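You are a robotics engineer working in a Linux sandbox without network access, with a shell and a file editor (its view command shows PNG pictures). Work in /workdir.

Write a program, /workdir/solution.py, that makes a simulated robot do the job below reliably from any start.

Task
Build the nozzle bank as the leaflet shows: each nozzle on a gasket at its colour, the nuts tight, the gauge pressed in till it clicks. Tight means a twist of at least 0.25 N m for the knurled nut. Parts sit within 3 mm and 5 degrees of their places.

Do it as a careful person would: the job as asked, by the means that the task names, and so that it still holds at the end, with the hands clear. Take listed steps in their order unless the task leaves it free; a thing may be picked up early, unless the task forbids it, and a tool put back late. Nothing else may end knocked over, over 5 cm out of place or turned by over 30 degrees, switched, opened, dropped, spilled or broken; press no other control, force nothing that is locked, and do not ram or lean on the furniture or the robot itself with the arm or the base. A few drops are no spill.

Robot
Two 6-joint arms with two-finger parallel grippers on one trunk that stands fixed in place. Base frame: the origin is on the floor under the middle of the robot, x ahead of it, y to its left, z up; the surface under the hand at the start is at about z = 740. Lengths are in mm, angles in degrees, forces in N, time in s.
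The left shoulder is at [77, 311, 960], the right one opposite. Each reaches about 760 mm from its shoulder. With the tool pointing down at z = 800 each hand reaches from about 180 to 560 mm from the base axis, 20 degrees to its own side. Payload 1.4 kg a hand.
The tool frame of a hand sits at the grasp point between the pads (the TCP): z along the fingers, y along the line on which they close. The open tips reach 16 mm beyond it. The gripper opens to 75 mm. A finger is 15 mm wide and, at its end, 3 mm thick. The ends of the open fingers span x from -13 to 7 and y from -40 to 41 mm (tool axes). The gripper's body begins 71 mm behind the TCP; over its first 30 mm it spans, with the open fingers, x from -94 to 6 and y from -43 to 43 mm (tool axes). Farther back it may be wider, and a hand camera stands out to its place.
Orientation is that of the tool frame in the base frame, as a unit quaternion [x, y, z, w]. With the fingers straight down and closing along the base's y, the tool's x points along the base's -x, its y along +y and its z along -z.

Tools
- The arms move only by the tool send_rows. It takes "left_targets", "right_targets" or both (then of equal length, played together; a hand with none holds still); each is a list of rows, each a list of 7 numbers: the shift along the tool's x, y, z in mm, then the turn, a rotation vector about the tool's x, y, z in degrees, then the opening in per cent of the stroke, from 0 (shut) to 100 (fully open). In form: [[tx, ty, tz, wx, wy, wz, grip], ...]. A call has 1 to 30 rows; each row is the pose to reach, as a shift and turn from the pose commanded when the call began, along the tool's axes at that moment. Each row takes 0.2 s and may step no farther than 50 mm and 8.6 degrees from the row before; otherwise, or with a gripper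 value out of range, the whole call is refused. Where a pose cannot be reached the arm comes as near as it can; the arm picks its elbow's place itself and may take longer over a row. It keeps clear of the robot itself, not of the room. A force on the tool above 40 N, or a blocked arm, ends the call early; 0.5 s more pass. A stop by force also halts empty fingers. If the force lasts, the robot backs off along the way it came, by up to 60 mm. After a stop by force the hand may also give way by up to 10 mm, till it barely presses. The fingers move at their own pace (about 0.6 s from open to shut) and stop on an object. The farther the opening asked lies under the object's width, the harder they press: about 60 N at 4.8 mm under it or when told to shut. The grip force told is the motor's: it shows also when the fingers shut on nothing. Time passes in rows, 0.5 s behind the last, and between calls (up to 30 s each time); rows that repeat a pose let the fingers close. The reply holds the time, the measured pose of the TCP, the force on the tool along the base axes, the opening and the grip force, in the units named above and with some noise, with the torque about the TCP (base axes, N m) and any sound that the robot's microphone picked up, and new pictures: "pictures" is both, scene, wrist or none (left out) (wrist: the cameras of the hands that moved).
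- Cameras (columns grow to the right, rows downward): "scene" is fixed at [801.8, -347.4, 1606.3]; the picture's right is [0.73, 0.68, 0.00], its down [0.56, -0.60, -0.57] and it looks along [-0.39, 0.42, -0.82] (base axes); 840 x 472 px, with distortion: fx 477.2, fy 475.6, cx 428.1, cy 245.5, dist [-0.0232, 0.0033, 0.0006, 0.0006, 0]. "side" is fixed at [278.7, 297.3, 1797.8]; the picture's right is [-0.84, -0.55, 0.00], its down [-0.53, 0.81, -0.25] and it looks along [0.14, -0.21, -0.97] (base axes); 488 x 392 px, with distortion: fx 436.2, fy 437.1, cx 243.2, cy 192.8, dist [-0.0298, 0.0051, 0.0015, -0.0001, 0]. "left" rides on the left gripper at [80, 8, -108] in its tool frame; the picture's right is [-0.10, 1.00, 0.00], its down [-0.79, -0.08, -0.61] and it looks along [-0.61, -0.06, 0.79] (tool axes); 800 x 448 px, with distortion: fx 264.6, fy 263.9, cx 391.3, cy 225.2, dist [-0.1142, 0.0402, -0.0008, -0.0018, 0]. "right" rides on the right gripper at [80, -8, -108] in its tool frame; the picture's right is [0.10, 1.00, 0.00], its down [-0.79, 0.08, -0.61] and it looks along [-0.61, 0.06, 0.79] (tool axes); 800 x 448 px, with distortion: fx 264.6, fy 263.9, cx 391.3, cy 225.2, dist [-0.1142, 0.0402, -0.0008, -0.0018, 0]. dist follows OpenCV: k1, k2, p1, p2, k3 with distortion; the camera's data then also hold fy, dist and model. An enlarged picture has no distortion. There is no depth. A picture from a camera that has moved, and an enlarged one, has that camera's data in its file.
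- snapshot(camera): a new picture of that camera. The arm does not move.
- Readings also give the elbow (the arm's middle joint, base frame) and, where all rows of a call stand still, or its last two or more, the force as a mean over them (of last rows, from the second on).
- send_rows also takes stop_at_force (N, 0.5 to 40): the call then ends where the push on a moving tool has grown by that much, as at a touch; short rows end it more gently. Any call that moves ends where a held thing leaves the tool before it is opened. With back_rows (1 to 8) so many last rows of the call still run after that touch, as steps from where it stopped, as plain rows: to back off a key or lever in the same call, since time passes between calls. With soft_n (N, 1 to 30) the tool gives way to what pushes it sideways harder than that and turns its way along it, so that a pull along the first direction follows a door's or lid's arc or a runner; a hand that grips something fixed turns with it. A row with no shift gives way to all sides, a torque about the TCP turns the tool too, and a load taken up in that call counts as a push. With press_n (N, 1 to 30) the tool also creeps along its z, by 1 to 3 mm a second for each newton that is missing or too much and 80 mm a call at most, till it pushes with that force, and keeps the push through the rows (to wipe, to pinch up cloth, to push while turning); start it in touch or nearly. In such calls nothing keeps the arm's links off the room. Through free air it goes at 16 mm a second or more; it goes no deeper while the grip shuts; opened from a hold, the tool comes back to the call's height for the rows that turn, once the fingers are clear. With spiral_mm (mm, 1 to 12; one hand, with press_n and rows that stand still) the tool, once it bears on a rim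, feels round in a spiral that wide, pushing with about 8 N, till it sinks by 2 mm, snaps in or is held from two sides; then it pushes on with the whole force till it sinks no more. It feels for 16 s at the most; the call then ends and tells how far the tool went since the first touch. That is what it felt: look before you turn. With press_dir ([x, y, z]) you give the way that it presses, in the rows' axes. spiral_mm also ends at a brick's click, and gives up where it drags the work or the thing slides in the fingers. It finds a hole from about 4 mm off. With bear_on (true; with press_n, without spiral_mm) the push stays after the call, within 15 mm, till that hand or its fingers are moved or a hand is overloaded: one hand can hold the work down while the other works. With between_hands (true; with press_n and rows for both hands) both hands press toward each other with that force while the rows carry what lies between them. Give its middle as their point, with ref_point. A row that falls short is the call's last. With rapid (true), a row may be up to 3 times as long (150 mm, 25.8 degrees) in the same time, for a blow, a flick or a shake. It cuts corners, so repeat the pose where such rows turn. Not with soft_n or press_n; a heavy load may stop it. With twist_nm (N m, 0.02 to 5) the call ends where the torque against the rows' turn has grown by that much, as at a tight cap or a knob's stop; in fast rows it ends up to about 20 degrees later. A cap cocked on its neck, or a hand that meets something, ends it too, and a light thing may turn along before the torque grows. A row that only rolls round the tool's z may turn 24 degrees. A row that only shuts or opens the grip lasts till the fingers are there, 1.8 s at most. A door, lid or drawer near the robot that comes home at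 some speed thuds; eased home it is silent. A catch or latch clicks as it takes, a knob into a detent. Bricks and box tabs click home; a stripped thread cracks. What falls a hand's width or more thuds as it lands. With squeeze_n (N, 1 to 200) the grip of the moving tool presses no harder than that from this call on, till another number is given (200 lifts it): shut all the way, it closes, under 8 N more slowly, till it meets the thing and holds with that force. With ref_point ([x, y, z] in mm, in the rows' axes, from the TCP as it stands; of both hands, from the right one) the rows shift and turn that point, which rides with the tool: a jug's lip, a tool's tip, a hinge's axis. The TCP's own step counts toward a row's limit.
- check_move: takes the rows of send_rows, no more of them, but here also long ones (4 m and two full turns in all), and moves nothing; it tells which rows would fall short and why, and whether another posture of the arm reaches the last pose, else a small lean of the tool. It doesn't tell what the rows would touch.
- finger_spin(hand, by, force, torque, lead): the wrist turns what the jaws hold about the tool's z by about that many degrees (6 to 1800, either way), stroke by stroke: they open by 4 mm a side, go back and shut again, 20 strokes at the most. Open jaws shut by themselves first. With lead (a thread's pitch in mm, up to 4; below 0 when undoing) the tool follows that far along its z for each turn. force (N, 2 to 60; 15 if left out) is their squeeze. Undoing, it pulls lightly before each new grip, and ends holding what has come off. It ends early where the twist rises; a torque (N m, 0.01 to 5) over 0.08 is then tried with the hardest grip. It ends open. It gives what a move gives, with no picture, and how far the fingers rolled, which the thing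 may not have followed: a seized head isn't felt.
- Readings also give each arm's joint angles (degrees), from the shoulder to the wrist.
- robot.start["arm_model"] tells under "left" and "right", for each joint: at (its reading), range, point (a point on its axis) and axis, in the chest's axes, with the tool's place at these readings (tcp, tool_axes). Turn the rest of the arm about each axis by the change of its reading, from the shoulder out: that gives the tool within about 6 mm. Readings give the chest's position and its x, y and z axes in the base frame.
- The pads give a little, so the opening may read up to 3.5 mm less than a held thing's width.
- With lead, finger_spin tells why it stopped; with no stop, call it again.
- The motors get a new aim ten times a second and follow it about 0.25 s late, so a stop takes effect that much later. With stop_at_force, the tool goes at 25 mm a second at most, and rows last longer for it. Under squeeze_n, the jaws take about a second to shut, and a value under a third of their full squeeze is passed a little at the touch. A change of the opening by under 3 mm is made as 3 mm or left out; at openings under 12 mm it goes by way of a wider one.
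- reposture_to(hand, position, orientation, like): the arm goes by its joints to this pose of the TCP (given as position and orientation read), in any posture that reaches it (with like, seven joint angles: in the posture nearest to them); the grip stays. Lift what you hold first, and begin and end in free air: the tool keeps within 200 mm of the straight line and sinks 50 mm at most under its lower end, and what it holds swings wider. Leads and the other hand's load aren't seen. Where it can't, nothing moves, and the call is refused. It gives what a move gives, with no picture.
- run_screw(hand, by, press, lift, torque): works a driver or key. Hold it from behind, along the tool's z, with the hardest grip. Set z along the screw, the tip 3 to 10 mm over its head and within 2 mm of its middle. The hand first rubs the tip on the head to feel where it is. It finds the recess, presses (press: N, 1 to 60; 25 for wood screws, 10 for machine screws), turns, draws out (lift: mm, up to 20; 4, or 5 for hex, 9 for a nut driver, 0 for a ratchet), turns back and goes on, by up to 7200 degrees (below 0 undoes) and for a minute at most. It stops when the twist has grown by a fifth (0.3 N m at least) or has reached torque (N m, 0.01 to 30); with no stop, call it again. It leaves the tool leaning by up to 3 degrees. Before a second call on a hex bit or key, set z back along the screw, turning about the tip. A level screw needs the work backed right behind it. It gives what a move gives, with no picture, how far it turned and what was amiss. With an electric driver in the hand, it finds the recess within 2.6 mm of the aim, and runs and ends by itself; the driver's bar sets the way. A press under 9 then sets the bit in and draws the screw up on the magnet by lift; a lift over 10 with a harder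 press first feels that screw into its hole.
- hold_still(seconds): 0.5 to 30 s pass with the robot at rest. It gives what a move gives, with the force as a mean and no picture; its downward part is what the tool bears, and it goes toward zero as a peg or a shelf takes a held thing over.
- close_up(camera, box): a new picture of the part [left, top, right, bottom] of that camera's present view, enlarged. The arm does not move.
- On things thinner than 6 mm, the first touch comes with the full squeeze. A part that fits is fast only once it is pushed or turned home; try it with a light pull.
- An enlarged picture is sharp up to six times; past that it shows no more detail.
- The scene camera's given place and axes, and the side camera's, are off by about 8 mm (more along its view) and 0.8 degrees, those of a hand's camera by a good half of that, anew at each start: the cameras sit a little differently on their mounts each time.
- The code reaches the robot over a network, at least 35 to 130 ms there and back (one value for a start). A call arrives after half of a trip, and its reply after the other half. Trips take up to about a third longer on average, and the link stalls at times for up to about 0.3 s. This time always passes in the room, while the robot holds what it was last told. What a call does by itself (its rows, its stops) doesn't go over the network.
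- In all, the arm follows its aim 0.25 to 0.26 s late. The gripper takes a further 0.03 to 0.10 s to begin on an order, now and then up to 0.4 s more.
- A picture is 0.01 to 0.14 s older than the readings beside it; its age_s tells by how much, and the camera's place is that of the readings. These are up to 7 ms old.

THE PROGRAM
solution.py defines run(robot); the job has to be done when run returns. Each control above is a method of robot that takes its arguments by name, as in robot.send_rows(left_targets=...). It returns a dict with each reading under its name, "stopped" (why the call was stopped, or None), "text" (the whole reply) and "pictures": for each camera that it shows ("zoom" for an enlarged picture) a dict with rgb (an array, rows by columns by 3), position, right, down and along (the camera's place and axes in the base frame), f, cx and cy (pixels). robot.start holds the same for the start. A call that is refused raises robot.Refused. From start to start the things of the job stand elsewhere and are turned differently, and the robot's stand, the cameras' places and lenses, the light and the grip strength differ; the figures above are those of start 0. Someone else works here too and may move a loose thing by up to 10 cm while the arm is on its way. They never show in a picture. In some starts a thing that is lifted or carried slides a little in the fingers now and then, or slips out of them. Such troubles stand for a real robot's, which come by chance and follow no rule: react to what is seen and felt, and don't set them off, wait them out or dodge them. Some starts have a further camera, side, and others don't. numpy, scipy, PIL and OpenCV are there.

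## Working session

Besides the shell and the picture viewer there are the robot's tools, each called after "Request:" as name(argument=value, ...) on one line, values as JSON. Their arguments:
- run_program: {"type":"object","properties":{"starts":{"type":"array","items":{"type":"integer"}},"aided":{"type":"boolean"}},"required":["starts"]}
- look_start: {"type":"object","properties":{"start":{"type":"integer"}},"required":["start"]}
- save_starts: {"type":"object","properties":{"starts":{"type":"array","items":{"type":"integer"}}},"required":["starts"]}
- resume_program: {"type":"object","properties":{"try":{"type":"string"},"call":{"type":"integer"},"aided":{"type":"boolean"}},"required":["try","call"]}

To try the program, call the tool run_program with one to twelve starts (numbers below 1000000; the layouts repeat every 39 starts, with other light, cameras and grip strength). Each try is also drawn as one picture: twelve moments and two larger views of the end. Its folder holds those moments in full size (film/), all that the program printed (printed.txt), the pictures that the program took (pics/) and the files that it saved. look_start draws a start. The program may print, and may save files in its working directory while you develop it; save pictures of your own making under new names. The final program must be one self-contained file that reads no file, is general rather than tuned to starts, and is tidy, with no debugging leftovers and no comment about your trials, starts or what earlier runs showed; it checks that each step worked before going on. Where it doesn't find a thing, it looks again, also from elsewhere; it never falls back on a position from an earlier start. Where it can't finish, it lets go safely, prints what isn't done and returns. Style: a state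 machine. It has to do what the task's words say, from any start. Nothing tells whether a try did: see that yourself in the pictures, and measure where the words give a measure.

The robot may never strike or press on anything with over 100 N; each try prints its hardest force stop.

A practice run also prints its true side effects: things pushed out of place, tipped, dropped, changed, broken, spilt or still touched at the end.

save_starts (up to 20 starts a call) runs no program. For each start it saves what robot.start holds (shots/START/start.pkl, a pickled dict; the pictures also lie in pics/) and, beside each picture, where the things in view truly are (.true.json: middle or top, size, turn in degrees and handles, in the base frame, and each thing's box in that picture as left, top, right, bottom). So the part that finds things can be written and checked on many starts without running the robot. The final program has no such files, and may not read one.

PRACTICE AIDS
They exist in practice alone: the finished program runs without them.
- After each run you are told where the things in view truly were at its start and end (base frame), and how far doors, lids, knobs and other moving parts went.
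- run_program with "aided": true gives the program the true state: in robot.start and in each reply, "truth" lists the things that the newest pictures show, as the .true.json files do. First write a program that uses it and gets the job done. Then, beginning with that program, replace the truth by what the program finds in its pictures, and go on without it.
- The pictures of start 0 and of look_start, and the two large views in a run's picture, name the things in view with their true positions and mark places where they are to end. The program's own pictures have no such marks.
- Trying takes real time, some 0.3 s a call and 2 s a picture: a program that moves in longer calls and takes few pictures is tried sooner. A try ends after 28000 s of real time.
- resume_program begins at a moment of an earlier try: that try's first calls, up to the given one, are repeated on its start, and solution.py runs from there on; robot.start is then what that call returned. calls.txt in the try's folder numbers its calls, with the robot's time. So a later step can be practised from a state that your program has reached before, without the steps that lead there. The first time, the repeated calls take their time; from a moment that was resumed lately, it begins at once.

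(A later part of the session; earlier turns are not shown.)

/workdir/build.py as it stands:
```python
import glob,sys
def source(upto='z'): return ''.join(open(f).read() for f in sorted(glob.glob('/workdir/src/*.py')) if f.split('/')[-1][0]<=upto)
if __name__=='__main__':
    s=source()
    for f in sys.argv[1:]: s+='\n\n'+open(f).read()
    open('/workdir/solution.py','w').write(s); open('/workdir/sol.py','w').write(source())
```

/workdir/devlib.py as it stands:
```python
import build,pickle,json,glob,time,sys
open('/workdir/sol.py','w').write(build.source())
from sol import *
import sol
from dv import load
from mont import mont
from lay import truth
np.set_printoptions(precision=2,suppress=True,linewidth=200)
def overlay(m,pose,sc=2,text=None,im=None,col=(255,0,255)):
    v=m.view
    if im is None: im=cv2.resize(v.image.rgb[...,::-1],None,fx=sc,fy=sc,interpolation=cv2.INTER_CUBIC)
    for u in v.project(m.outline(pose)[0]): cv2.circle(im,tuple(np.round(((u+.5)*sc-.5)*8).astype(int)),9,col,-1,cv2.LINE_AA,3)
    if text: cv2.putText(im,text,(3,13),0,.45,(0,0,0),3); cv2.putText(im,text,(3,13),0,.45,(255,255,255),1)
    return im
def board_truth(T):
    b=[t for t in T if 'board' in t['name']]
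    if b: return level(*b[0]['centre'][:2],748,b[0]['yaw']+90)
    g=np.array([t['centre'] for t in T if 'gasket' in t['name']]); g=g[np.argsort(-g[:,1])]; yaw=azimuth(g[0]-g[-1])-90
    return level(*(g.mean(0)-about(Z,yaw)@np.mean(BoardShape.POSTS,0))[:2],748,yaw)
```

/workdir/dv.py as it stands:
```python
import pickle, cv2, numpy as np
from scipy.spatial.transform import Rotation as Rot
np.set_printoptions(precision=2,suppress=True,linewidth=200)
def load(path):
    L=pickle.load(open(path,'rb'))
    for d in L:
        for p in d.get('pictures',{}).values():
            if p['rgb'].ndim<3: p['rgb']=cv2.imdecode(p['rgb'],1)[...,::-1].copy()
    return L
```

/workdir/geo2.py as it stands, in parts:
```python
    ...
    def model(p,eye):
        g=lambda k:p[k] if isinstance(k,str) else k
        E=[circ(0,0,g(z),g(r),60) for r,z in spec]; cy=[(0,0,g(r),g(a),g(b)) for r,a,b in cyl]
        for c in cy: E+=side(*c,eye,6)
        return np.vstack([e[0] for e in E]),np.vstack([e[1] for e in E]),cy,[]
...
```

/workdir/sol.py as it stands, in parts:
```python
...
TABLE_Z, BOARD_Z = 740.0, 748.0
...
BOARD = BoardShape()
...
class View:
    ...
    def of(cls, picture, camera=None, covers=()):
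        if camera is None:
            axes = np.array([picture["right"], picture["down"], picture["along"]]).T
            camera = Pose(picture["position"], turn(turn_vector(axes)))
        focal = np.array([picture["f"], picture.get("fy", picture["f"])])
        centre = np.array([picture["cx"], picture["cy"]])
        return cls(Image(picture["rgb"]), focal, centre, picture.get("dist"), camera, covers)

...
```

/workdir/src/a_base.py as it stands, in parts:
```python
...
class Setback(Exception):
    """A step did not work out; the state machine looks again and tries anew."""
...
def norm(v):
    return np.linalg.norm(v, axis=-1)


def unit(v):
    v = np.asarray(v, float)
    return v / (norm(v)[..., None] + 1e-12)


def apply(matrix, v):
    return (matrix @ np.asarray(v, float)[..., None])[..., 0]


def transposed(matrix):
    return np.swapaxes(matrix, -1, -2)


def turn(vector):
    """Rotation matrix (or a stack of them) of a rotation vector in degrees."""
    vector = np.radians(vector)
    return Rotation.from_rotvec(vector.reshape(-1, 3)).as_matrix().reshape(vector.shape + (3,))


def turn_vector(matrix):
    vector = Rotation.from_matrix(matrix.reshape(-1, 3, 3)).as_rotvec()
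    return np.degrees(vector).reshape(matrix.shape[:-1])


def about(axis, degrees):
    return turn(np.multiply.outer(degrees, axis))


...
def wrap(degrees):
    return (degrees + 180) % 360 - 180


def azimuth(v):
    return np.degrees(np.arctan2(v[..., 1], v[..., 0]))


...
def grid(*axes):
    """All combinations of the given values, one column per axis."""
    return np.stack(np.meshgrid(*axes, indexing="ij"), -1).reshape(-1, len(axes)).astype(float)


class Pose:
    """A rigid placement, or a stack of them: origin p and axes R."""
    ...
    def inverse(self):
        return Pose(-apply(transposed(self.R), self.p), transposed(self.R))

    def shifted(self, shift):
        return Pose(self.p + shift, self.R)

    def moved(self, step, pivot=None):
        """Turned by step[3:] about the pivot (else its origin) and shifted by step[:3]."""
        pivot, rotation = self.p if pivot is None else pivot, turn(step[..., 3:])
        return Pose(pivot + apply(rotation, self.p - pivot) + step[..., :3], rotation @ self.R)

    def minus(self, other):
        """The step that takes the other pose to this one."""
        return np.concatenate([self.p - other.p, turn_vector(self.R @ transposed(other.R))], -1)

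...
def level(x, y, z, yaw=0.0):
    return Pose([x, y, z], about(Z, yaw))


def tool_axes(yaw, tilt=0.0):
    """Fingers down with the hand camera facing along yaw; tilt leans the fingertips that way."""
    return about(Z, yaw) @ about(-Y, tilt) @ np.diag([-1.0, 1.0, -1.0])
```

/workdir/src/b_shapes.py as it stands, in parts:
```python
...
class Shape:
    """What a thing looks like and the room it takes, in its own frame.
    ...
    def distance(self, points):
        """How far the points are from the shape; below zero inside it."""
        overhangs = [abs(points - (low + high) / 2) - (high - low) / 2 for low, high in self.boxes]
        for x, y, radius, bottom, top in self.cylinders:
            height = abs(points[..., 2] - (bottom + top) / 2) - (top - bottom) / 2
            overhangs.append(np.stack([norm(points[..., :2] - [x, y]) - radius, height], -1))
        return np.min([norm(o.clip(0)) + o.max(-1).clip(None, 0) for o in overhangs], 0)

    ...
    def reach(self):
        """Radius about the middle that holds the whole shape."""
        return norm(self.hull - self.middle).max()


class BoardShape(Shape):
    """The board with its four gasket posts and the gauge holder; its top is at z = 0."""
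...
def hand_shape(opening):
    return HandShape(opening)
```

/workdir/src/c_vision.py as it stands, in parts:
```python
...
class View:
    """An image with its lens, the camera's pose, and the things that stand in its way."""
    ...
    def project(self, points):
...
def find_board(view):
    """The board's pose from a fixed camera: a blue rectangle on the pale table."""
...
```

```bash
cd /workdir; cat > src/d_arm.py <<'E'


# ---------------------------------------------------------------------------- arms

JOINTS = [0, 1, 3, 4, 5, 6]
STIFFNESS = np.radians([80, 80, 80, 10, 10, 10])         # N m per degree
FRICTION = np.array([0.35, 0.75, 0.65, 0.55, 0.45, 0.4])  # degrees that a joint trails its aim
BACKLASH = np.array([0.15, 0, 0, 0, 0.08, 0.05])          # half the play behind the motor
# Deviations to expect: base, camera, joint zeros, sag per N m, backlash.
ERROR_SPREAD = np.r_[15, 15, 8, 1, 1, 1.5, 6, 6, 6, 1, 1, 2, [2] * 6, 0, 0.1, 0.15, 0.6, 0.8, 0, 0.4 * BACKLASH]


class Chain:
    """The joints of an arm as its motors see them. Takes one posture or a stack."""

    def __init__(self, model, chest):
        self.zero = np.array(model["at"])[JOINTS]
        self.low, self.high = np.array(model["range"])[JOINTS].T
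        self.points = np.array(model["point"])[JOINTS] + chest
        self.axes = unit(np.array(model["axis"])[JOINTS])
        self.tool = Pose(np.array(model["tcp"]) + chest, turn(turn_vector(np.array(model["tool_axes"]).T)))

    def forward(self, q):
        """The tool's pose, and the place and axis of each joint."""
        turns = turn(self.axes * (q - self.zero)[..., None])
        shifts = self.points - apply(turns, self.points)
        rotation, shift, points, axes = np.eye(3), np.zeros(3), [], []
        for k in range(6):
            shift, rotation = shift + apply(rotation, shifts[..., k, :]), rotation @ turns[..., k, :, :]
            points.append(shift + rotation @ self.points[k])
            axes.append(rotation @ self.axes[k])
        return Pose(shift, rotation) @ self.tool, np.stack(points, -2), np.stack(axes, -2)

    def pose(self, q):
        return self.forward(q)[0]

    def jacobian(self, q):
        """The tool's pose, and its step for one degree of each joint."""
        pose, points, axes = self.forward(q)
        shifts = np.radians(np.cross(axes, pose.p[..., None, :] - points))
        return pose, transposed(np.concatenate([shifts, axes], -1))

    def solve(self, goal, q, margin=3.0):
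        """The posture for a tool pose, searched from q, and whether it gets there."""
        weights = np.array([1, 1, 1, 3, 3, 3])
        for _ in range(25):
            pose, jacobian = self.jacobian(q)
            error, jacobian = goal.minus(pose) * weights, jacobian * weights[:, None]
            if norm(error).max() < 0.02:
                break
            normal = transposed(jacobian) @ jacobian + 0.02 * np.eye(6)
            step = np.linalg.solve(normal, transposed(jacobian) @ error[..., None])[..., 0]
            step /= np.maximum(1, abs(step).max(-1, keepdims=True) / 20)
            q = np.clip(q + step, self.low + margin, self.high - margin)
        return q, norm(error) < 0.3

    def torques(self, q, load):
        """What the joints bear of the arm's own weight and of a load on the tool, in N m."""
        pose, points, axes = self.forward(q)
        joint = np.moveaxis(points, -2, 0)
        weights = [(13, (joint[1] + joint[2]) / 2, 2), (10, (joint[2] + joint[3]) / 2, 3), (4.5, joint[4], 4),
                   (3.5, joint[5], 5), (7, pose.p + pose.R @ [-44, 0, -100], 6), (load, pose.p, 6)]
        return sum((np.cross(place[..., None, :] - points, -Z * weight) * axes).sum(-1) * (np.arange(6) < bearers)
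                   for weight, place, bearers in weights) / 1000


class Arm:
    """One arm: where its hand truly is, and how to get it somewhere in spite of soft joints."""

    def __init__(self, robot, name):
        self.robot, self.name, self.side = robot, name, 1 if name == "left" else -1
        self.chain = Chain(robot.start["arm_model"][name], np.array(robot.start["chest position"]))
        self.base = self.chain.points[0]
        along, right = unit([-0.6092, -0.0603 * self.side, 0.7908]), unit([-0.0985 * self.side, 0.9951, 0])
        lens_axes = turn(turn_vector(np.array([right, np.cross(along, right), along]).T))
        self.design_mount = self.mount = Pose([80, 8 * self.side, -108], lens_axes)
        self.errors, self.sightings = np.zeros(len(ERROR_SPREAD)), []
        self.friction, self.trim, self.play = FRICTION.copy(), np.zeros(6), np.zeros(6)
        self.grip, self.load, self.held = 100.0, 0.0, None
        self.q = self.posture_in(robot.start)
        self.take(robot.start)
        self.aim = self.q.copy()

    # Readings.

    def posture_in(self, reply):
        """The joint angles, sharpened by the tool pose, which is read more finely."""
        q = np.array(reply[f"{self.name}_joint angles"])[JOINTS]
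        read = Pose(reply[f"{self.name}_position"], Rotation.from_quat(reply[f"{self.name}_orientation"]).as_matrix())
        pose, jacobian = self.chain.jacobian(q)
        return q + np.linalg.lstsq(np.vstack([jacobian, np.eye(6)]), np.r_[read.minus(pose), np.zeros(6)], None)[0]

    def take(self, reply, passed=()):
        """Takes a reply in; passed are the postures on the way, which the backlash remembers."""
        for q in [*passed, self.posture_in(reply)]:
            self.play = np.clip(self.play - (q - self.q) / np.maximum(self.backlash, 0.01), -1, 1)
            self.q = q
        self.reply, self.opening = reply, reply[f"{self.name}_grip_width"]

    # The calibrated model. Link angles are those behind the backlash.

    @property
    def backlash(self):
        return BACKLASH + self.errors[24:]

    @property
    def links(self):
        return self.q + self.play * self.backlash

    def bends(self, links, errors):
        return errors[12:18] + errors[18:24] * self.chain.torques(links, self.load)

    def ends(self, errors):
        """The true base against the believed one, and the true camera in the believed tool."""
        return Pose().moved(errors[:6], self.base), self.design_mount.moved(errors[6:12])

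    def camera_at(self, links, errors):
        base, camera = self.ends(errors)
        return base @ self.chain.pose(links + self.bends(links, errors)) @ camera

    def tool_at(self, links):
        return self.camera_at(links, self.errors) @ self.mount.inverse()

    @property
    def tool(self):
        return self.tool_at(self.links)

    def solve(self, tools, near=None):
        """Link angles for true tool poses, and which of them are in reach."""
        base, camera = self.ends(self.errors)
        goal = base.inverse() @ tools @ self.mount @ camera.inverse()
        if near is None:
            outward = azimuth(goal.p + goal.R @ [-44, 0, -180] - self.base)
            roll = np.clip(wrap(azimuth(goal.R[..., 1]) - 90 - outward), -100, 100)
            near = np.stack(np.broadcast_arrays(-outward, 35, 90, 40, 90, roll), -1)
        bent, reached = self.chain.solve(goal, near, margin=0)
        links = bent - self.bends(bent, self.errors)
        links = bent - self.bends(links, self.errors)
        inside = (links > self.chain.low + [2, 2, 8, 2, 2, 2]) & (links < self.chain.high - [2, 2, 25, 2, 2, 2])
        return links, reached & inside.all(-1)

    def calibrate(self, camera, information):
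        """Adds a measured camera pose and fits the arm's errors to all so far."""
        self.sightings.append((self.q, self.play, camera.p, camera.R, information))
        q, play, places, axes, information = map(np.array, zip(*self.sightings))
        covariance = np.linalg.inv(information + 1e-3 * np.eye(6)) + np.diag([0.25] * 3 + [0.006] * 3)
        whitening = transposed(np.linalg.cholesky(np.linalg.inv(covariance)))

        def misfit(shares):
            errors = shares * ERROR_SPREAD
            cameras = self.camera_at(q + play * (BACKLASH + errors[24:]), errors)
            return np.r_[apply(whitening, Pose(places, axes).minus(cameras)).ravel(), shares]

        start = self.errors / np.maximum(ERROR_SPREAD, 1e-9)
        self.errors = least_squares(misfit, start, loss="soft_l1", f_scale=2, max_nfev=15).x * ERROR_SPREAD

    # Pictures.

    def view_of(self, picture):
        tool = self.tool
        covers = [(hand_shape(round(self.opening)), tool)]
        if self.held:
            covers.append((self.held.shape, tool @ self.held.in_hand))
        return View.of(picture, tool @ self.mount, covers)

    def look(self):
        self.follow([self.links], hold=0, pictures="wrist")
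        self.lens = self.reply["pictures"][self.name]
        return self.view_of(self.lens)

    def zoom(self, points):
        """An enlarged picture of the part of the view that holds these points."""
        view = self.view_of(self.lens)
        pixels, size = view.project(points), view.image.size
        half = size * np.clip(((pixels.max(0) - pixels.min(0)) / size).max() / 2, 0.09, 0.49)
        middle = np.clip((pixels.max(0) + pixels.min(0)) / 2, half + 1, size - half - 1)
        box = [int(edge) for edge in (*(middle - half), *(middle + half))]
        return self.view_of(self.robot.close_up(camera=self.name, box=box)["pictures"]["zoom"])

    # Moves.

    def aims_for(self, path, push):
        """What to tell the motors so that the links take this path and push with that force."""
        way = np.clip(np.diff(np.vstack([self.links, path]), axis=0) / 0.06, -1, 1)
        lead = way * (self.friction + self.backlash) - (1 - abs(way)) * self.play * self.backlash
        jacobian = self.chain.jacobian(path)[1]
        torques = np.degrees(apply(transposed(jacobian[:, :3]), push + self.load * Z)) / 1000
        return path + lead + self.trim + torques / STIFFNESS, way[-1]

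    def follow(self, path, push=np.zeros(3), hold=1, learn=False, **options):
        """Takes the links along a path, one row of it at a time."""
        path, start = np.array(path), self.links
        aims, way = self.aims_for(path, push)
        if len(path) == 1 and abs(path[0] - start).max() < 1e-9 and not np.any(push):
            aims = self.aim[None]
        self.send(np.vstack([aims, *[aims[-1:]] * hold]), path[:-1], **options)
        if learn:
            miss = np.clip(path[-1] - self.links, -1.5, 1.5) * (abs(way) == 1)
            self.trim += 0.35 * miss
            self.friction = np.clip(self.friction + 0.12 * miss * way, 0.4 * FRICTION, 2 * FRICTION)

    def send(self, aims, passed=(), **options):
        rows = [self.aim]
        for aim in np.clip(aims, self.chain.low + 0.3, self.chain.high - 0.3):
            step = self.chain.pose(aim).minus(self.chain.pose(rows[-1]))
            count = int(max(norm(step[:3]) / 42, norm(step[3:]) / 7.2)) + 1
            rows += list(np.linspace(rows[-1], aim, count + 1)[1:])
        for first in range(1, len(rows), 30):
            batch, last = np.array(rows[first:first + 30]), first + 30 >= len(rows)
            steps = (self.chain.pose(self.aim).inverse() @ self.chain.pose(batch)).minus(Pose())
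            targets = np.c_[steps, np.full(len(batch), self.grip)].tolist()
            reply = self.robot.send_rows(**{f"{self.name}_targets": targets}, **(options if last else {}))
            self.take(reply, passed if last else ())
            self.aim = batch[-1]
            if reply["stopped"] or "out of reach" in reply["text"]:
                self.aim, self.trim = self.q.copy(), np.zeros(6)
                raise Setback(f"the {self.name} arm was stopped: {reply['stopped'] or 'out of reach'}")

    def straight(self, goal, pace, start=None):
        """Link angles along the straight way to a tool pose, pace mm apart."""
        start = self.links if start is None else start
        here = self.tool_at(start)
        step = goal.minus(here)
        count = int(max(norm(step[:3]) / pace, norm(step[3:]) / 4)) + 1
        shares = np.arange(1, count + 1)[:, None] / count
        path, reached = self.solve(here.moved(shares * step), np.tile(start, (count, 1)))
        if not reached.all():
            raise Setback(f"the {self.name} arm does not reach that far")
        return path

    def slide(self, goal, pace=8, **options):
        self.follow(self.straight(goal, pace), **options)

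    def settle(self, goal, back, tolerance, point=np.zeros(3), tries=6):
        """Brings a point of the tool over its goal, by the same short approach again and again.

        Small steps only make the joints stick and jump, but an approach repeats well.
        """
        for _ in range(tries):
            behind = self.straight(goal.shifted(back), 15)
            swerve = behind[-1] - [0.7, 0, 0, 0, 1.2, 1.2]
            self.follow([*behind[:-1], swerve, swerve, *self.straight(goal, 7, behind[-1])])
            miss = goal(point) - self.tool(point)
            if norm(miss[:2]) < tolerance and abs(miss[2]) < 1.0 + tolerance:
                break
            step = np.r_[miss, 0.4 * goal.minus(self.tool)[3:]]
            jacobian = self.chain.jacobian(self.q)[1]
            self.trim += 0.75 * np.linalg.solve(jacobian.T @ jacobian + 0.02 * np.eye(6), jacobian.T @ step)
        return norm(miss[:2])

    def set_opening(self, opening, force=200):
        self.grip = float(np.clip(opening / 0.75, 0, 100))
        self.send(np.tile(self.aim, (3, 1)), squeeze_n=force)
E
cat > src/e_world.py <<'E'


# ---------------------------------------------------------------------------- world

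BEAM = Shape(boxes=[((-20, -400, 858), (215, 400, 921))])
LEAFLET = Shape(boxes=[((0, -330, 0), (200, 330, 300))])
TRAVEL_Z = 905


class Thing:
    def __init__(self, name, shape, pose):
        self.name, self.shape, self.pose = name, shape, pose
        self.in_hand = None

    @property
    def middle(self):
        return self.pose(self.shape.middle)


class World:
    """What is known of the bench, and how much room it leaves a hand."""

    def __init__(self, board):
        self.board = Thing("board", BOARD, board)
        self.fixtures = [Thing("beam", BEAM, Pose()),
                         Thing("leaflet", LEAFLET, board @ Pose([175, 0, -8], about(Y, 18)))]
        self.block, self.parts = None, []

    def things(self, without=()):
        everything = [self.board, self.block, *self.parts]
        return [t for t in everything if t and t.pose is not None and not t.in_hand and t not in without]

    def covers(self, without=()):
        return [(t.shape, t.pose) for t in self.things([self.board, *without]) + self.fixtures[:1]]

    def ground(self, points, rim=0.0):
        """The height of the table or board under these points."""
        local = self.board.pose.inverse()(points)
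        return np.where((abs(local[..., :2]) < BoardShape.HALF[:2] + rim).all(-1), BOARD_Z, TABLE_Z)

    def room(self, points, things):
        """For each set of points, its least distance to the things, up to 30 mm."""
        room = np.full(points.shape[:-1], 30.0)
        for thing in things:
            near = norm(points - thing.middle) < thing.shape.reach + 30
            if near.any():
                room[near] = np.minimum(room[near], thing.shape.distance(thing.pose.inverse()(points[near])))
        return room.min(-1)

    def clearance(self, tools, opening, touching=(), load=None):
        """The spare room of a hand at these poses, beyond what it needs to be safe.

        The fingers, and the points of what they hold, may come close to the ground and to
        the things that they are meant to be touching.
        """
        hand = hand_shape(round(opening))
        body, tips = tools(hand.body), tools(hand.fingers if load is None else np.vstack([hand.fingers, load]))
        return np.min([self.room(body, self.things() + self.fixtures) - 7, body[..., 2].min(-1) - TABLE_Z - 7,
                       self.room(tips, self.things([self.board, *touching]) + self.fixtures) - 2.5], 0)

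    def way_is_free(self, arm, path, touching=()):
        tools = arm.tool_at(np.array(path))
        load = arm.held.in_hand(arm.held.shape.hull) if arm.held else None
        return self.clearance(tools, arm.opening, touching, load).min() >= 0

    def lifted(self, arm, links, height):
        """A posture above this one, drawn in or leaned as far as the reach demands."""
        tool = arm.tool_at(links)
        outward = unit((tool.p - arm.base) * [1, 1, 0])
        options = grid([0, 30, 60, 100, 150], [0, 8, 16, 28, 40])
        options = options[np.argsort(options @ [1, 3.1])]
        steps = np.c_[max(0, height - tool.p[2]) * Z - options[:, :1] * outward, options[:, 1:] * np.cross(outward, Z)]
        steps = np.vstack([steps + np.r_[away * X, 0, 0, 0] for away in (0, 40, 80, 130)])
        tools = tool.moved(steps)
        postures, reached = arm.solve(tools, np.tile(links, (len(steps), 1)))
        reached &= self.room(tools(hand_shape(75).body), self.fixtures) > 15
        return postures[reached][0] if reached.any() else links

    def travel(self, arm, goal, **options):
        """Takes the arm to a posture over the top of everything."""
        for height in (0, TRAVEL_Z - 40, TRAVEL_Z, TRAVEL_Z + 50):
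            stops = [arm.links, *(self.lifted(arm, q, height) for q in (arm.links, goal) if height), goal]
            path = []
            for a, b in zip(stops, stops[1:]):
                step = arm.tool_at(b).minus(arm.tool_at(a))
                count = int(max(norm(step[:3]) / 30, norm(step[3:]) / 5, abs(b - a).max() / 7)) + 1
                path += list(np.linspace(a, b, count + 1)[1:])
            if self.way_is_roomy(arm, [arm.links, *path]):
                return arm.follow(path, learn=True, **options)
        raise Setback(f"no free way for the {arm.name} arm")

    def way_is_roomy(self, arm, path):
        """Whether a quick move keeps well clear, or at least as clear as it is at its ends."""
        path = np.array(path)
        tools = arm.tool_at(np.vstack([np.linspace(a, b, 3, endpoint=False) for a, b in zip(path, path[1:])] + [path[-1]]))
        load = arm.held.in_hand(arm.held.shape.hull) if arm.held else None
        tips = hand_shape(round(arm.opening)).fingers
        lowest = tools(tips if load is None else np.vstack([tips, load]))[..., 2].min(1)
        room = np.minimum(self.clearance(tools, arm.opening, (), load), lowest - BOARD_Z - 10)
        from_ends = [min(room[end], 0) + 0.15 * norm(tools.p - tools.p[end]) - 1 for end in (0, -1)]
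        return (room >= np.minimum(12, np.minimum(*from_ends))).all()
E
cat > dev_rec.py <<'E'
# ---- development recorder
import pickle, time
np.set_printoptions(precision=1,suppress=True,linewidth=220)
class Recorder:
    def __init__(s,robot):
        s._r=robot; s.start=robot.start; s.Refused=robot.Refused; s.log=[]; s.truth=robot.start.get('truth'); s._add('start',{},robot.start)
    def _add(s,name,kw,r):
        d={a:b for a,b in r.items() if a!='pictures'}
        d['pictures']={c:{a:(cv2.imencode('.png',b[...,::-1])[1] if a=='rgb' else b) for a,b in p.items()} for c,p in r.get('pictures',{}).items()}
        d['call']=name; d['kw']=kw; s.log.append(d)
        if r.get('truth'): s.truth=r['truth']
    def __getattr__(s,name):
        def call(**kw):
            r=getattr(s._r,name)(**kw); s._add(name,kw,r); return r
        return call
    def save(s): pickle.dump(s.log,open('log.pkl','wb'))
E
cat > x1.py <<'E'
SURVEY=[(330,330,950,-5,0,75),(290,250,915,-20,-25,50),(400,440,900,5,5,30),(470,300,900,-40,25,65),(330,90,890,-50,-10,40),(420,60,900,-20,20,75),(350,-40,880,-20,12,55),(330,200,880,35,-8,35),(560,200,900,0,35,70),(300,420,930,-50,-20,45)]
def run(robot):
    robot=Recorder(robot)
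    try:
        arms=[Arm(robot,h) for h in ('left','right')]
        board=find_board(View.of(robot.start['pictures']['scene'])).pose
        W=World(level(*board.p[:2],748,board.yaw))
        park=lambda a:W.travel(a,a.solve(Pose([270,a.side*460,980],tool_axes(a.side*35)))[0])
        park(arms[1])
        for a in arms:
            for x,y,z,yaw,tilt,op in SURVEY:
                q,ok=a.solve(Pose([x,a.side*y,z],tool_axes(a.side*yaw,tilt)))
                if not ok: print('no',x,y,z); continue
                a.grip=op/.75
                try: W.travel(a,q); a.look()
                except Setback as e: print(e,x,y); continue
                robot.log[-1]['cal']=(a.name,a.q,a.play,a.opening)
                print(a.name,(q-a.links).round(2).tolist(),(a.tool.p-a.tool_at(q).p))
            if a is arms[0]:
                rng=np.random.default_rng(0)
                for k in range(6):
                    p=np.array([330,rng.uniform(-60,150),870]); g=Pose(p,tool_axes(azimuth(p-a.base),rng.uniform(5,25)))
                    W.travel(a,a.solve(g.shifted([0,0,20]))[0]); n=len(robot.log)
                    e=a.settle(g,12*Z,.7); n=len(robot.log)-n; e1=a.tool.p-g.p
                    g=g.shifted(-12*Z); a.slide(g,4); print('settle',n,e1,'slide',a.tool.p-g.p)
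            print(a.friction.round(2).tolist(),a.trim.round(2).tolist())
            park(a)
    finally: robot.save()
E
python3 build.py dev_rec.py x1.py; python3 - <<'E'
import sys; sys.path.insert(0,'/workdir')
from devlib import *
class R: start=pickle.load(open('/workdir/shots/0/start.pkl','rb'))
a=Arm(R,'left'); W=World(level(568,55,748))
exec(open('x1.py').read().split('\n')[0])
for x,y,z,yaw,tilt,op in SURVEY:
    t=time.time(); g=Pose([x,y,z],tool_axes(yaw,tilt)); q,ok=a.solve(g); print(q,ok,W.clearance(g[None],75),time.time()-t)
a.follow=lambda path,**k:print(len(path))
t=time.time();W.travel(a,q);print(time.time()-t)
E
```

```text
[ -4.79   9.7  100.88  69.42  90.    -9.79] True [23.] 0.005877971649169922
[14.71 26.44 96.34 82.13 92.23 -4.8 ] True [23.] 0.002355337142944336
[-21.13  27.66  87.67  59.86  88.61 -16.07] True [23.] 0.0019104480743408203
[ -2.9   22.17  96.55  42.42  73.28 -40.1 ] True [23.] 0.0018849372863769531
[39.97 36.96 78.69 74.2  91.73 -9.88] True [23.] 0.002267122268676758
[34.18 28.48 86.93 45.15 94.8  13.35] True [23.] 0.002020597457885742
[48.99 40.39 71.69 57.38 95.78 28.46] True [23.] 0.0020380020141601562
[ 10.74  18.81 107.74  59.05  84.28  45.46] True [23.] 0.0019309520721435547
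[12.77 33.24 83.87 28.56 97.28 10.52] True [23.] 0.0018622875213623047
[ -8.41  12.91 107.77  70.1  106.94 -56.8 ] True [23.] 0.0018939971923828125
11
0.0031228065490722656
```

```bash
cd /workdir && ls -la . src runs | head -100 && wc -l src/*.py && cat src/a_base.py
```

```text
.:
total 220
drwxr-xr-x  8 agent agent  4096 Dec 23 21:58 .
drwxr-xr-x 22 root  root   4096 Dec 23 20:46 ..
-rw-r--r--  1 agent agent   329 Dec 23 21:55 build.py
-rw-r--r--  1 agent agent  1114 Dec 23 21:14 col0.py
-rw-r--r--  1 agent agent  1936 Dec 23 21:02 dev0.py
-rw-r--r--  1 agent agent   818 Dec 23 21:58 dev_rec.py
-rw-r--r--  1 agent agent  1001 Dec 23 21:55 devlib.py
-rw-r--r--  1 agent agent   356 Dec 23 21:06 dv.py
-rw-r--r--  1 agent agent  4870 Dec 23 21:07 fitdev.py
-rw-r--r--  1 agent agent   990 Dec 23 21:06 geo0.py
-rw-r--r--  1 agent agent  2947 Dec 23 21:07 geo1.py
-rw-r--r--  1 agent agent  3145 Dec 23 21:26 geo2.py
-rw-r--r--  1 agent agent  2431 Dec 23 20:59 kin.py
-rw-r--r--  1 agent agent  1633 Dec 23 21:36 lay.py
-rw-r--r--  1 agent agent   614 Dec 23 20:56 mont.py
drwxr-xr-x  2 agent agent  4096 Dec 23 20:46 pics
drwxr-xr-x 10 agent agent  4096 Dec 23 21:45 runs
drwxr-xr-x 31 agent agent  4096 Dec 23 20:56 shots
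-rw-r--r--  1 agent agent 47127 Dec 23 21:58 sol.py
-rw-r--r--  1 agent agent 49631 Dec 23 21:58 solution.py
drwxr-xr-x  2 agent agent  4096 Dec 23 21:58 src
drwxr-xr-x  3 agent agent  4096 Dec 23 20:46 start0
-rw-r--r--  1 agent agent  3246 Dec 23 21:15 t_board.py
-rw-r--r--  1 agent agent  3635 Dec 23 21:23 t_fing.py
-rw-r--r--  1 agent agent  1371 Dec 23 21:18 t_fr.py
-rw-r--r--  1 agent agent  1175 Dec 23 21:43 t_fr2.py
-rw-r--r--  1 agent agent   854 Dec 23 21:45 t_fr3.py
-rw-r--r--  1 agent agent  1995 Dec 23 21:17 t_kin.py
-rw-r--r--  1 agent agent   383 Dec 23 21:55 t_sb.py
drwxr-xr-x  2 agent agent  4096 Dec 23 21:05 v
-rw-r--r--  1 agent agent  1682 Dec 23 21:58 x1.py

runs:
total 40
drwxr-xr-x 10 agent agent 4096 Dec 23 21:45 .
drwxr-xr-x  8 agent agent 4096 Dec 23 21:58 ..
drwxr-xr-x  4 agent agent 4096 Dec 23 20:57 003_start5
drwxr-xr-x  4 agent agent 4096 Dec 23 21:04 004_start5
drwxr-xr-x  4 agent agent 4096 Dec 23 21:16 005_start21
drwxr-xr-x  4 agent agent 4096 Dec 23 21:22 006_start21
drwxr-xr-x  4 agent agent 4096 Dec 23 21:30 007_start0
drwxr-xr-x  4 agent agent 4096 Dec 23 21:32 008_start0
drwxr-xr-x  4 agent agent 4096 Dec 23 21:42 009_start21
drwxr-xr-x  4 agent agent 4096 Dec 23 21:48 010_start21

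src:
total 64
drwxr-xr-x 2 agent agent  4096 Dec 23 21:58 .
drwxr-xr-x 8 agent agent  4096 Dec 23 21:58 ..
-rw-r--r-- 1 agent agent  4015 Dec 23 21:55 a_base.py
-rw-r--r-- 1 agent agent 10208 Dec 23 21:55 b_shapes.py
-rw-r--r-- 1 agent agent 14790 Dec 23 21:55 c_vision.py
-rw-r--r-- 1 agent agent 13005 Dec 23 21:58 d_arm.py
-rw-r--r-- 1 agent agent  5109 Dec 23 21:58 e_world.py
  137 src/a_base.py
  212 src/b_shapes.py
  280 src/c_vision.py
  253 src/d_arm.py
  101 src/e_world.py
  983 total
"""Builds the nozzle bank: gaskets, nozzles, nuts and gauge on the manifold block.

Lengths are in mm, angles in degrees, forces in N and torques in N m. The world frame is
the robot's base frame, pinned to the board by the hand cameras.
"""
from functools import cached_property, lru_cache

import cv2
import numpy as np
from scipy.optimize import least_squares
from scipy.spatial.transform import Rotation

X, Y, Z = np.eye(3)
TABLE_Z, BOARD_Z = 740.0, 748.0


class Setback(Exception):
    """A step did not work out; the state machine looks again and tries anew."""


# ---------------------------------------------------------------------------- geometry

def norm(v):
    return np.linalg.norm(v, axis=-1)


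def unit(v):
    v = np.asarray(v, float)
    return v / (norm(v)[..., None] + 1e-12)


def apply(matrix, v):
    return (matrix @ np.asarray(v, float)[..., None])[..., 0]


def transposed(matrix):
    return np.swapaxes(matrix, -1, -2)


def turn(vector):
    """Rotation matrix (or a stack of them) of a rotation vector in degrees."""
    vector = np.radians(vector)
    return Rotation.from_rotvec(vector.reshape(-1, 3)).as_matrix().reshape(vector.shape + (3,))


def turn_vector(matrix):
    vector = Rotation.from_matrix(matrix.reshape(-1, 3, 3)).as_rotvec()
    return np.degrees(vector).reshape(matrix.shape[:-1])


def about(axis, degrees):
    return turn(np.multiply.outer(degrees, axis))


def angle(a, b):
    return np.degrees(np.arccos(np.clip((unit(a) * unit(b)).sum(-1), -1, 1)))


def wrap(degrees):
    return (degrees + 180) % 360 - 180


def azimuth(v):
    return np.degrees(np.arctan2(v[..., 1], v[..., 0]))


def heading(degrees):
    return about(Z, degrees)[..., 0]


def swing(a, b):
    """The shortest rotation that takes direction a to direction b."""
    axis = np.cross(a, b)
    return turn(unit(axis if norm(axis) > 1e-9 else np.cross(a, X + 0.3 * Y)) * angle(a, b))


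def grid(*axes):
    """All combinations of the given values, one column per axis."""
    return np.stack(np.meshgrid(*axes, indexing="ij"), -1).reshape(-1, len(axes)).astype(float)


class Pose:
    """A rigid placement, or a stack of them: origin p and axes R."""

    def __init__(self, p=(0, 0, 0), R=np.eye(3)):
        p, R = np.asarray(p, float), np.asarray(R, float)
        stack = np.broadcast_shapes(p.shape[:-1], R.shape[:-2])
        self.p, self.R = np.broadcast_to(p, stack + (3,)), np.broadcast_to(R, stack + (3, 3))

    def __matmul__(self, other):
        return Pose(self.p + apply(self.R, other.p), self.R @ other.R)

    def __call__(self, points):
        origin = self.p if self.p.ndim == 1 else self.p[:, None]
        return np.asarray(points, float) @ transposed(self.R) + origin

    def __getitem__(self, index):
        return Pose(self.p[index], self.R[index])

    def __len__(self):
        return len(self.p)

    def inverse(self):
        return Pose(-apply(transposed(self.R), self.p), transposed(self.R))

    def shifted(self, shift):
        return Pose(self.p + shift, self.R)

    def moved(self, step, pivot=None):
        """Turned by step[3:] about the pivot (else its origin) and shifted by step[:3]."""
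        pivot, rotation = self.p if pivot is None else pivot, turn(step[..., 3:])
        return Pose(pivot + apply(rotation, self.p - pivot) + step[..., :3], rotation @ self.R)

    def minus(self, other):
        """The step that takes the other pose to this one."""
        return np.concatenate([self.p - other.p, turn_vector(self.R @ transposed(other.R))], -1)

    @property
    def axis(self):
        return self.R[..., 2]

    @property
    def yaw(self):
        return azimuth(self.R[..., 0])

    @property
    def tilt(self):
        return angle(self.axis, Z)


def level(x, y, z, yaw=0.0):
    return Pose([x, y, z], about(Z, yaw))


def tool_axes(yaw, tilt=0.0):
    """Fingers down with the hand camera facing along yaw; tilt leans the fingertips that way."""
    return about(Z, yaw) @ about(-Y, tilt) @ np.diag([-1.0, 1.0, -1.0])
```

```bash
cd /workdir && cat src/b_shapes.py
```

```text
# ---------------------------------------------------------------------------- shapes

def ring(z, radius, x=0.0, y=0.0):
    """Points and tangents of a level circle."""
    outward = heading(np.linspace(0, 360, max(16, int(2.5 * radius)), endpoint=False))
    return outward * radius + [x, y, z], np.cross(Z, outward)


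def line(a, b, spacing=3.0):
    """Points and tangents of a straight edge."""
    a, b = np.array(a, float), np.array(b, float)
    count = max(2, int(norm(b - a) / spacing))
    shares = (np.arange(count)[:, None] + 0.7) / (count + 0.4)
    return a + shares * (b - a), np.tile(unit(b - a), (count, 1))


def polygon(corners, spacing=3.0):
    return [line(a, b, spacing) for a, b in zip(corners, corners[1:] + corners[:1])]


def rings(*circles):
    return np.vstack([ring(*circle)[0] for circle in circles])


class Shape:
    """What a thing looks like and the room it takes, in its own frame.

    Cylinders are (x, y, radius, bottom, top), boxes are (low corner, high corner), and
    patches give surface points by colour.
    """

    def __init__(self, edges=(), cylinders=(), boxes=(), patches=None, middle=(0, 0, 0)):
        self.fixed_edges = list(edges)
        self.cylinders = np.array(cylinders, float).reshape(-1, 5)
        self.boxes = np.array(boxes, float).reshape(-1, 2, 3)
        self.patches = patches or {}
        self.middle = np.array(middle, float)

    def edges(self, eye):
        """Points and tangents of the edges that show from the eye."""
        found = self.fixed_edges + self.silhouettes(eye)
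        points, tangents = (np.vstack(column) for column in zip(*found))
        shown = ~self.hides(points, eye)
        return points[shown], tangents[shown]

    def silhouettes(self, eye):
        found = []
        for x, y, radius, bottom, top in self.cylinders:
            sight = eye[:2] - [x, y]
            if norm(sight) > 1.2 * radius and top - bottom > 6:
                spread = np.degrees(np.arccos(radius / norm(sight)))
                for side in radius * heading(azimuth(sight) + np.array([-spread, spread])):
                    found.append(line(side + [x, y, bottom], side + [x, y, top], 2.5))
        return found

    def hides(self, points, eye, skin=0.3):
        """Which points this shape covers from the eye."""
        sight = eye - points
        sight = np.where(abs(sight) < 1e-6, 1e-6, sight)
        hidden = np.zeros(len(points), bool)
        for x, y, radius, bottom, top in self.cylinders:
            span = np.sort((np.array([[bottom + skin], [top - skin]]) - points[:, 2]) / sight[:, 2], 0)
            near, far = np.clip(span, 0, 1)
            start, way = points[:, :2] - [x, y], sight[:, :2]
            share = np.clip(-(start * way).sum(1) / (way * way).sum(1), near, far)
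            hidden |= (far > near) & (norm(start + share[:, None] * way) < radius - skin)
        for low, high in self.boxes:
            a, b = (low + skin - points) / sight, (high - skin - points) / sight
            hidden |= np.minimum(a, b).max(1).clip(0) < np.maximum(a, b).min(1).clip(None, 1)
        return hidden

    def distance(self, points):
        """How far the points are from the shape; below zero inside it."""
        overhangs = [abs(points - (low + high) / 2) - (high - low) / 2 for low, high in self.boxes]
        for x, y, radius, bottom, top in self.cylinders:
            height = abs(points[..., 2] - (bottom + top) / 2) - (top - bottom) / 2
            overhangs.append(np.stack([norm(points[..., :2] - [x, y]) - radius, height], -1))
        return np.min([norm(o.clip(0)) + o.max(-1).clip(None, 0) for o in overhangs], 0)

    @cached_property
    def hull(self):
        """Points spread over the outside."""
        points = [rings((bottom, r, x, y), ((bottom + top) / 2, r, x, y), (top, r, x, y))[::2]
                  for x, y, r, bottom, top in self.cylinders]
        for low, high in self.boxes:
            counts = np.ceil((high - low) / 18).astype(int) + 1
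            lattice = grid(*map(np.linspace, low, high, counts))
            points.append(lattice[((lattice == low) | (lattice == high)).any(1)])
        return np.vstack(points)

    @cached_property
    def reach(self):
        """Radius about the middle that holds the whole shape."""
        return norm(self.hull - self.middle).max()


class BoardShape(Shape):
    """The board with its four gasket posts and the gauge holder; its top is at z = 0."""

    HALF = np.array([150.0, 360.0, 0.0])
    POSTS = [(-118, 168, 9), (-118, 106, 9), (-118, -53, 9), (-118, -115, 9)]

    def __init__(self, edges=()):
        stands = [(x, y, 11, 0, z) for x, y, z in self.POSTS] + [(-115, -180, 13, 0, 20)]
        super().__init__(edges, stands, [(-self.HALF - 8 * Z, self.HALF)])

    def silhouettes(self, eye):
        found = []
        for across, along in ((X, Y), (-X, Y), (Y, X), (-Y, X)):
            out, run = across * (self.HALF - 0.2), along * self.HALF
            foot = out - Z * (7.8 if eye @ across > out @ across else 0.2)
            found.append(line(foot - run, foot + run, 6))
        return found


# The block's frame lies on the middle of its underside; x points to the inlet.
PORT_X = {"yellow": -82.1, "blue": -12.1, "green": 57.9, "red": 127.9}
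PORT_Y, SOCKET_X = 4.4, -139.3
BOSS_TOP, SPIGOT_TOP, SOCKET_TOP = 50.0, 60.0, 52.0


def block_shape():
    edges = polygon([(-162, -31.6, 35.6), (162, -31.6, 35.6), (162, 31.6, 35.6), (-162, 31.6, 35.6)], 8)
    edges += [ring(SOCKET_TOP, 8.6, SOCKET_X, PORT_Y), ring(SOCKET_TOP, 5.8, SOCKET_X, PORT_Y),
              ring(36, 8.9, SOCKET_X, PORT_Y)]
    cylinders = [(SOCKET_X, PORT_Y, 8.9, 36, SOCKET_TOP)]
    patches = {"gold": rings((44, 8.9, SOCKET_X, PORT_Y))}
    for colour, x in PORT_X.items():
        edges += polygon([(x - 20, -29.6, 36), (x + 20, -29.6, 36), (x + 20, -18.7, 36), (x - 20, -18.7, 36)])
        edges += polygon([(x - 20, -32, 11), (x + 20, -32, 11), (x + 20, -32, 29), (x - 20, -32, 29)])
        edges += [ring(36, 16.1, x, PORT_Y), ring(BOSS_TOP, 15, x, PORT_Y), ring(BOSS_TOP, 6.4, x, PORT_Y),
                  ring(SPIGOT_TOP, 3.9, x, PORT_Y)]
        cylinders += [(x, PORT_Y, 16.2, 36, BOSS_TOP - 0.8), (x, PORT_Y, 6.4, 49, SPIGOT_TOP - 0.8)]
        label = grid(x + np.array([-17, -13, 13, 17]), [-27, -24, -21], [36])
        tone = {"yellow": "gold", "blue": "sky"}.get(colour, colour)
        patches[tone] = np.vstack([label, patches.get(tone, label[:0])])
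    boxes = [((-162.5, -32, 0), (162.5, 32, 36)), ((162, -11, 7), (184, 11, 29))]
    return Shape(edges, cylinders, boxes, patches, (0, 0, 30))


def nozzle_shape(colour):
    circles = [(0, 14.5), (4, 14.3), (18, 10.1), (40, 10.1), (42, 8.7), (42, 6.3), (0, 7)]
    band = {"gold" if colour == "yellow" else colour: rings((21, 10.1), (29, 10.1), (37, 10.1))}
    return Shape([ring(*c) for c in circles], [(0, 0, 14.4, 0, 4), (0, 0, 10, 4, 41)], [], band, 21 * Z)


BOARD = BoardShape()
STOCKED_BOARD = BoardShape([ring(z + 4, 14.5, x, y) for x, y, z in BoardShape.POSTS])
BLOCK = block_shape()
NOZZLES = {colour: nozzle_shape(colour) for colour in PORT_X}
GASKET = Shape([ring(0, 14.5), ring(4, 14.5), ring(4, 7.1), ring(0, 7.1)], [(0, 0, 14.5, 0, 4)], [],
               {"pale": rings((4, 11), (0, 11))}, 2 * Z)
NUT = Shape([ring(0, 20.3), ring(21, 19.8), ring(21, 10.5), ring(0, 16.5)], [(0, 0, 20.3, 0, 20.6)], [],
            {"gold": rings((6, 20.4), (15, 20.4), (21, 15), (0, 18.5))}, 10.5 * Z)
GAUGE = Shape([ring(0, 4), ring(20.7, 20), ring(35.4, 20.4), ring(38, 20.3), ring(38, 18.8)],
              [(0, 0, 4, 0, 20.7), (0, 0, 20.1, 20.7, 37.8)], [],
              {"pale": rings((38, 9), (38, 15)), "dark": rings((28, 20.2), (20.7, 14)),
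               "gold": rings((8, 4.1))[::2]}, 25 * Z)

# A finger by its sections: place along the tool's z, thickness, and the pad's far edge in x.
FINGER_FRONT, FINGER_TIP = 7.0, 16.0
FINGER = np.array([(16, 2.65, -3.6), (13, 3.3, -6.4), (8, 4.1, -11.1), (0, 5.5, -17.8), (-6, 6.5, -21.2),
                   (-12, 7.75, -24.9), (-20, 11.1, -30.1), (-30, 15.2, -36.3), (-40, 19.3, -43),
                   (-50, 23.4, -62), (-60, 25.5, -94)])


class HandShape(Shape):
    """The gripper at an opening, in the tool frame."""

    def __init__(self, opening):
        self.half = opening / 2
        span = max(self.half + 26, 50)
        edges, boxes = [], [((-94, -span, -101), (FINGER_FRONT, span, -58))]
        for side in (-1, 1):
            pad = side * self.half
            edges.append(line((FINGER_FRONT - 1, pad, FINGER_TIP), (FINGER[0, 2], pad, FINGER_TIP)))
            for (z0, thick0, far0), (z1, thick1, far1) in zip(FINGER, FINGER[1:]):
                outer0, outer1 = pad + side * thick0, pad + side * thick1
                if z1 > -55:
                    edges.append(line((FINGER_FRONT, outer0, z0), (FINGER_FRONT, outer1, z1), 2))
                if z1 > -45 and opening > 25:
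                    edges.append(line((far0, pad, z0), (far1, pad, z1), 2))
                boxes.append(((far1, min(pad, outer1), z1), (FINGER_FRONT, max(pad, outer1), z0)))
        super().__init__(edges, [], boxes)

    def edges(self, eye):
        return tuple(np.vstack(column) for column in zip(*self.fixed_edges))

    @cached_property
    def fingers(self):
        points = []
        for z in (16, 13, 9, 4, -2, -10, -20, -32, -45):
            thick, far = (np.interp(-z, -FINGER[:, 0], FINGER[:, k]) for k in (1, 2))
            xs = np.linspace(far, FINGER_FRONT, 3 + int(-far / 14))
            points.append(grid(xs, np.outer([-1, 1], [self.half, self.half + thick]).ravel(), [z]))
        return np.vstack(points)

    @cached_property
    def body(self):
        """Points of the rails, the wrist and the camera."""
        span = self.boxes[0, 1, 1]
        return np.vstack([grid(np.linspace(-94, 7, 5), np.linspace(-span, span, 5), [-60]),
                          grid([-94, -44, 7], [-span, 0, span], [-101]),
                          rings((-150, 42, -44), (-205, 42, -44))[::13],
                          grid([60, 80, 100], [-26, 0, 26], [-126, -90]), grid([35], [-15, 15], [-115])])


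@lru_cache(maxsize=200)
def hand_shape(opening):
    return HandShape(opening)
```

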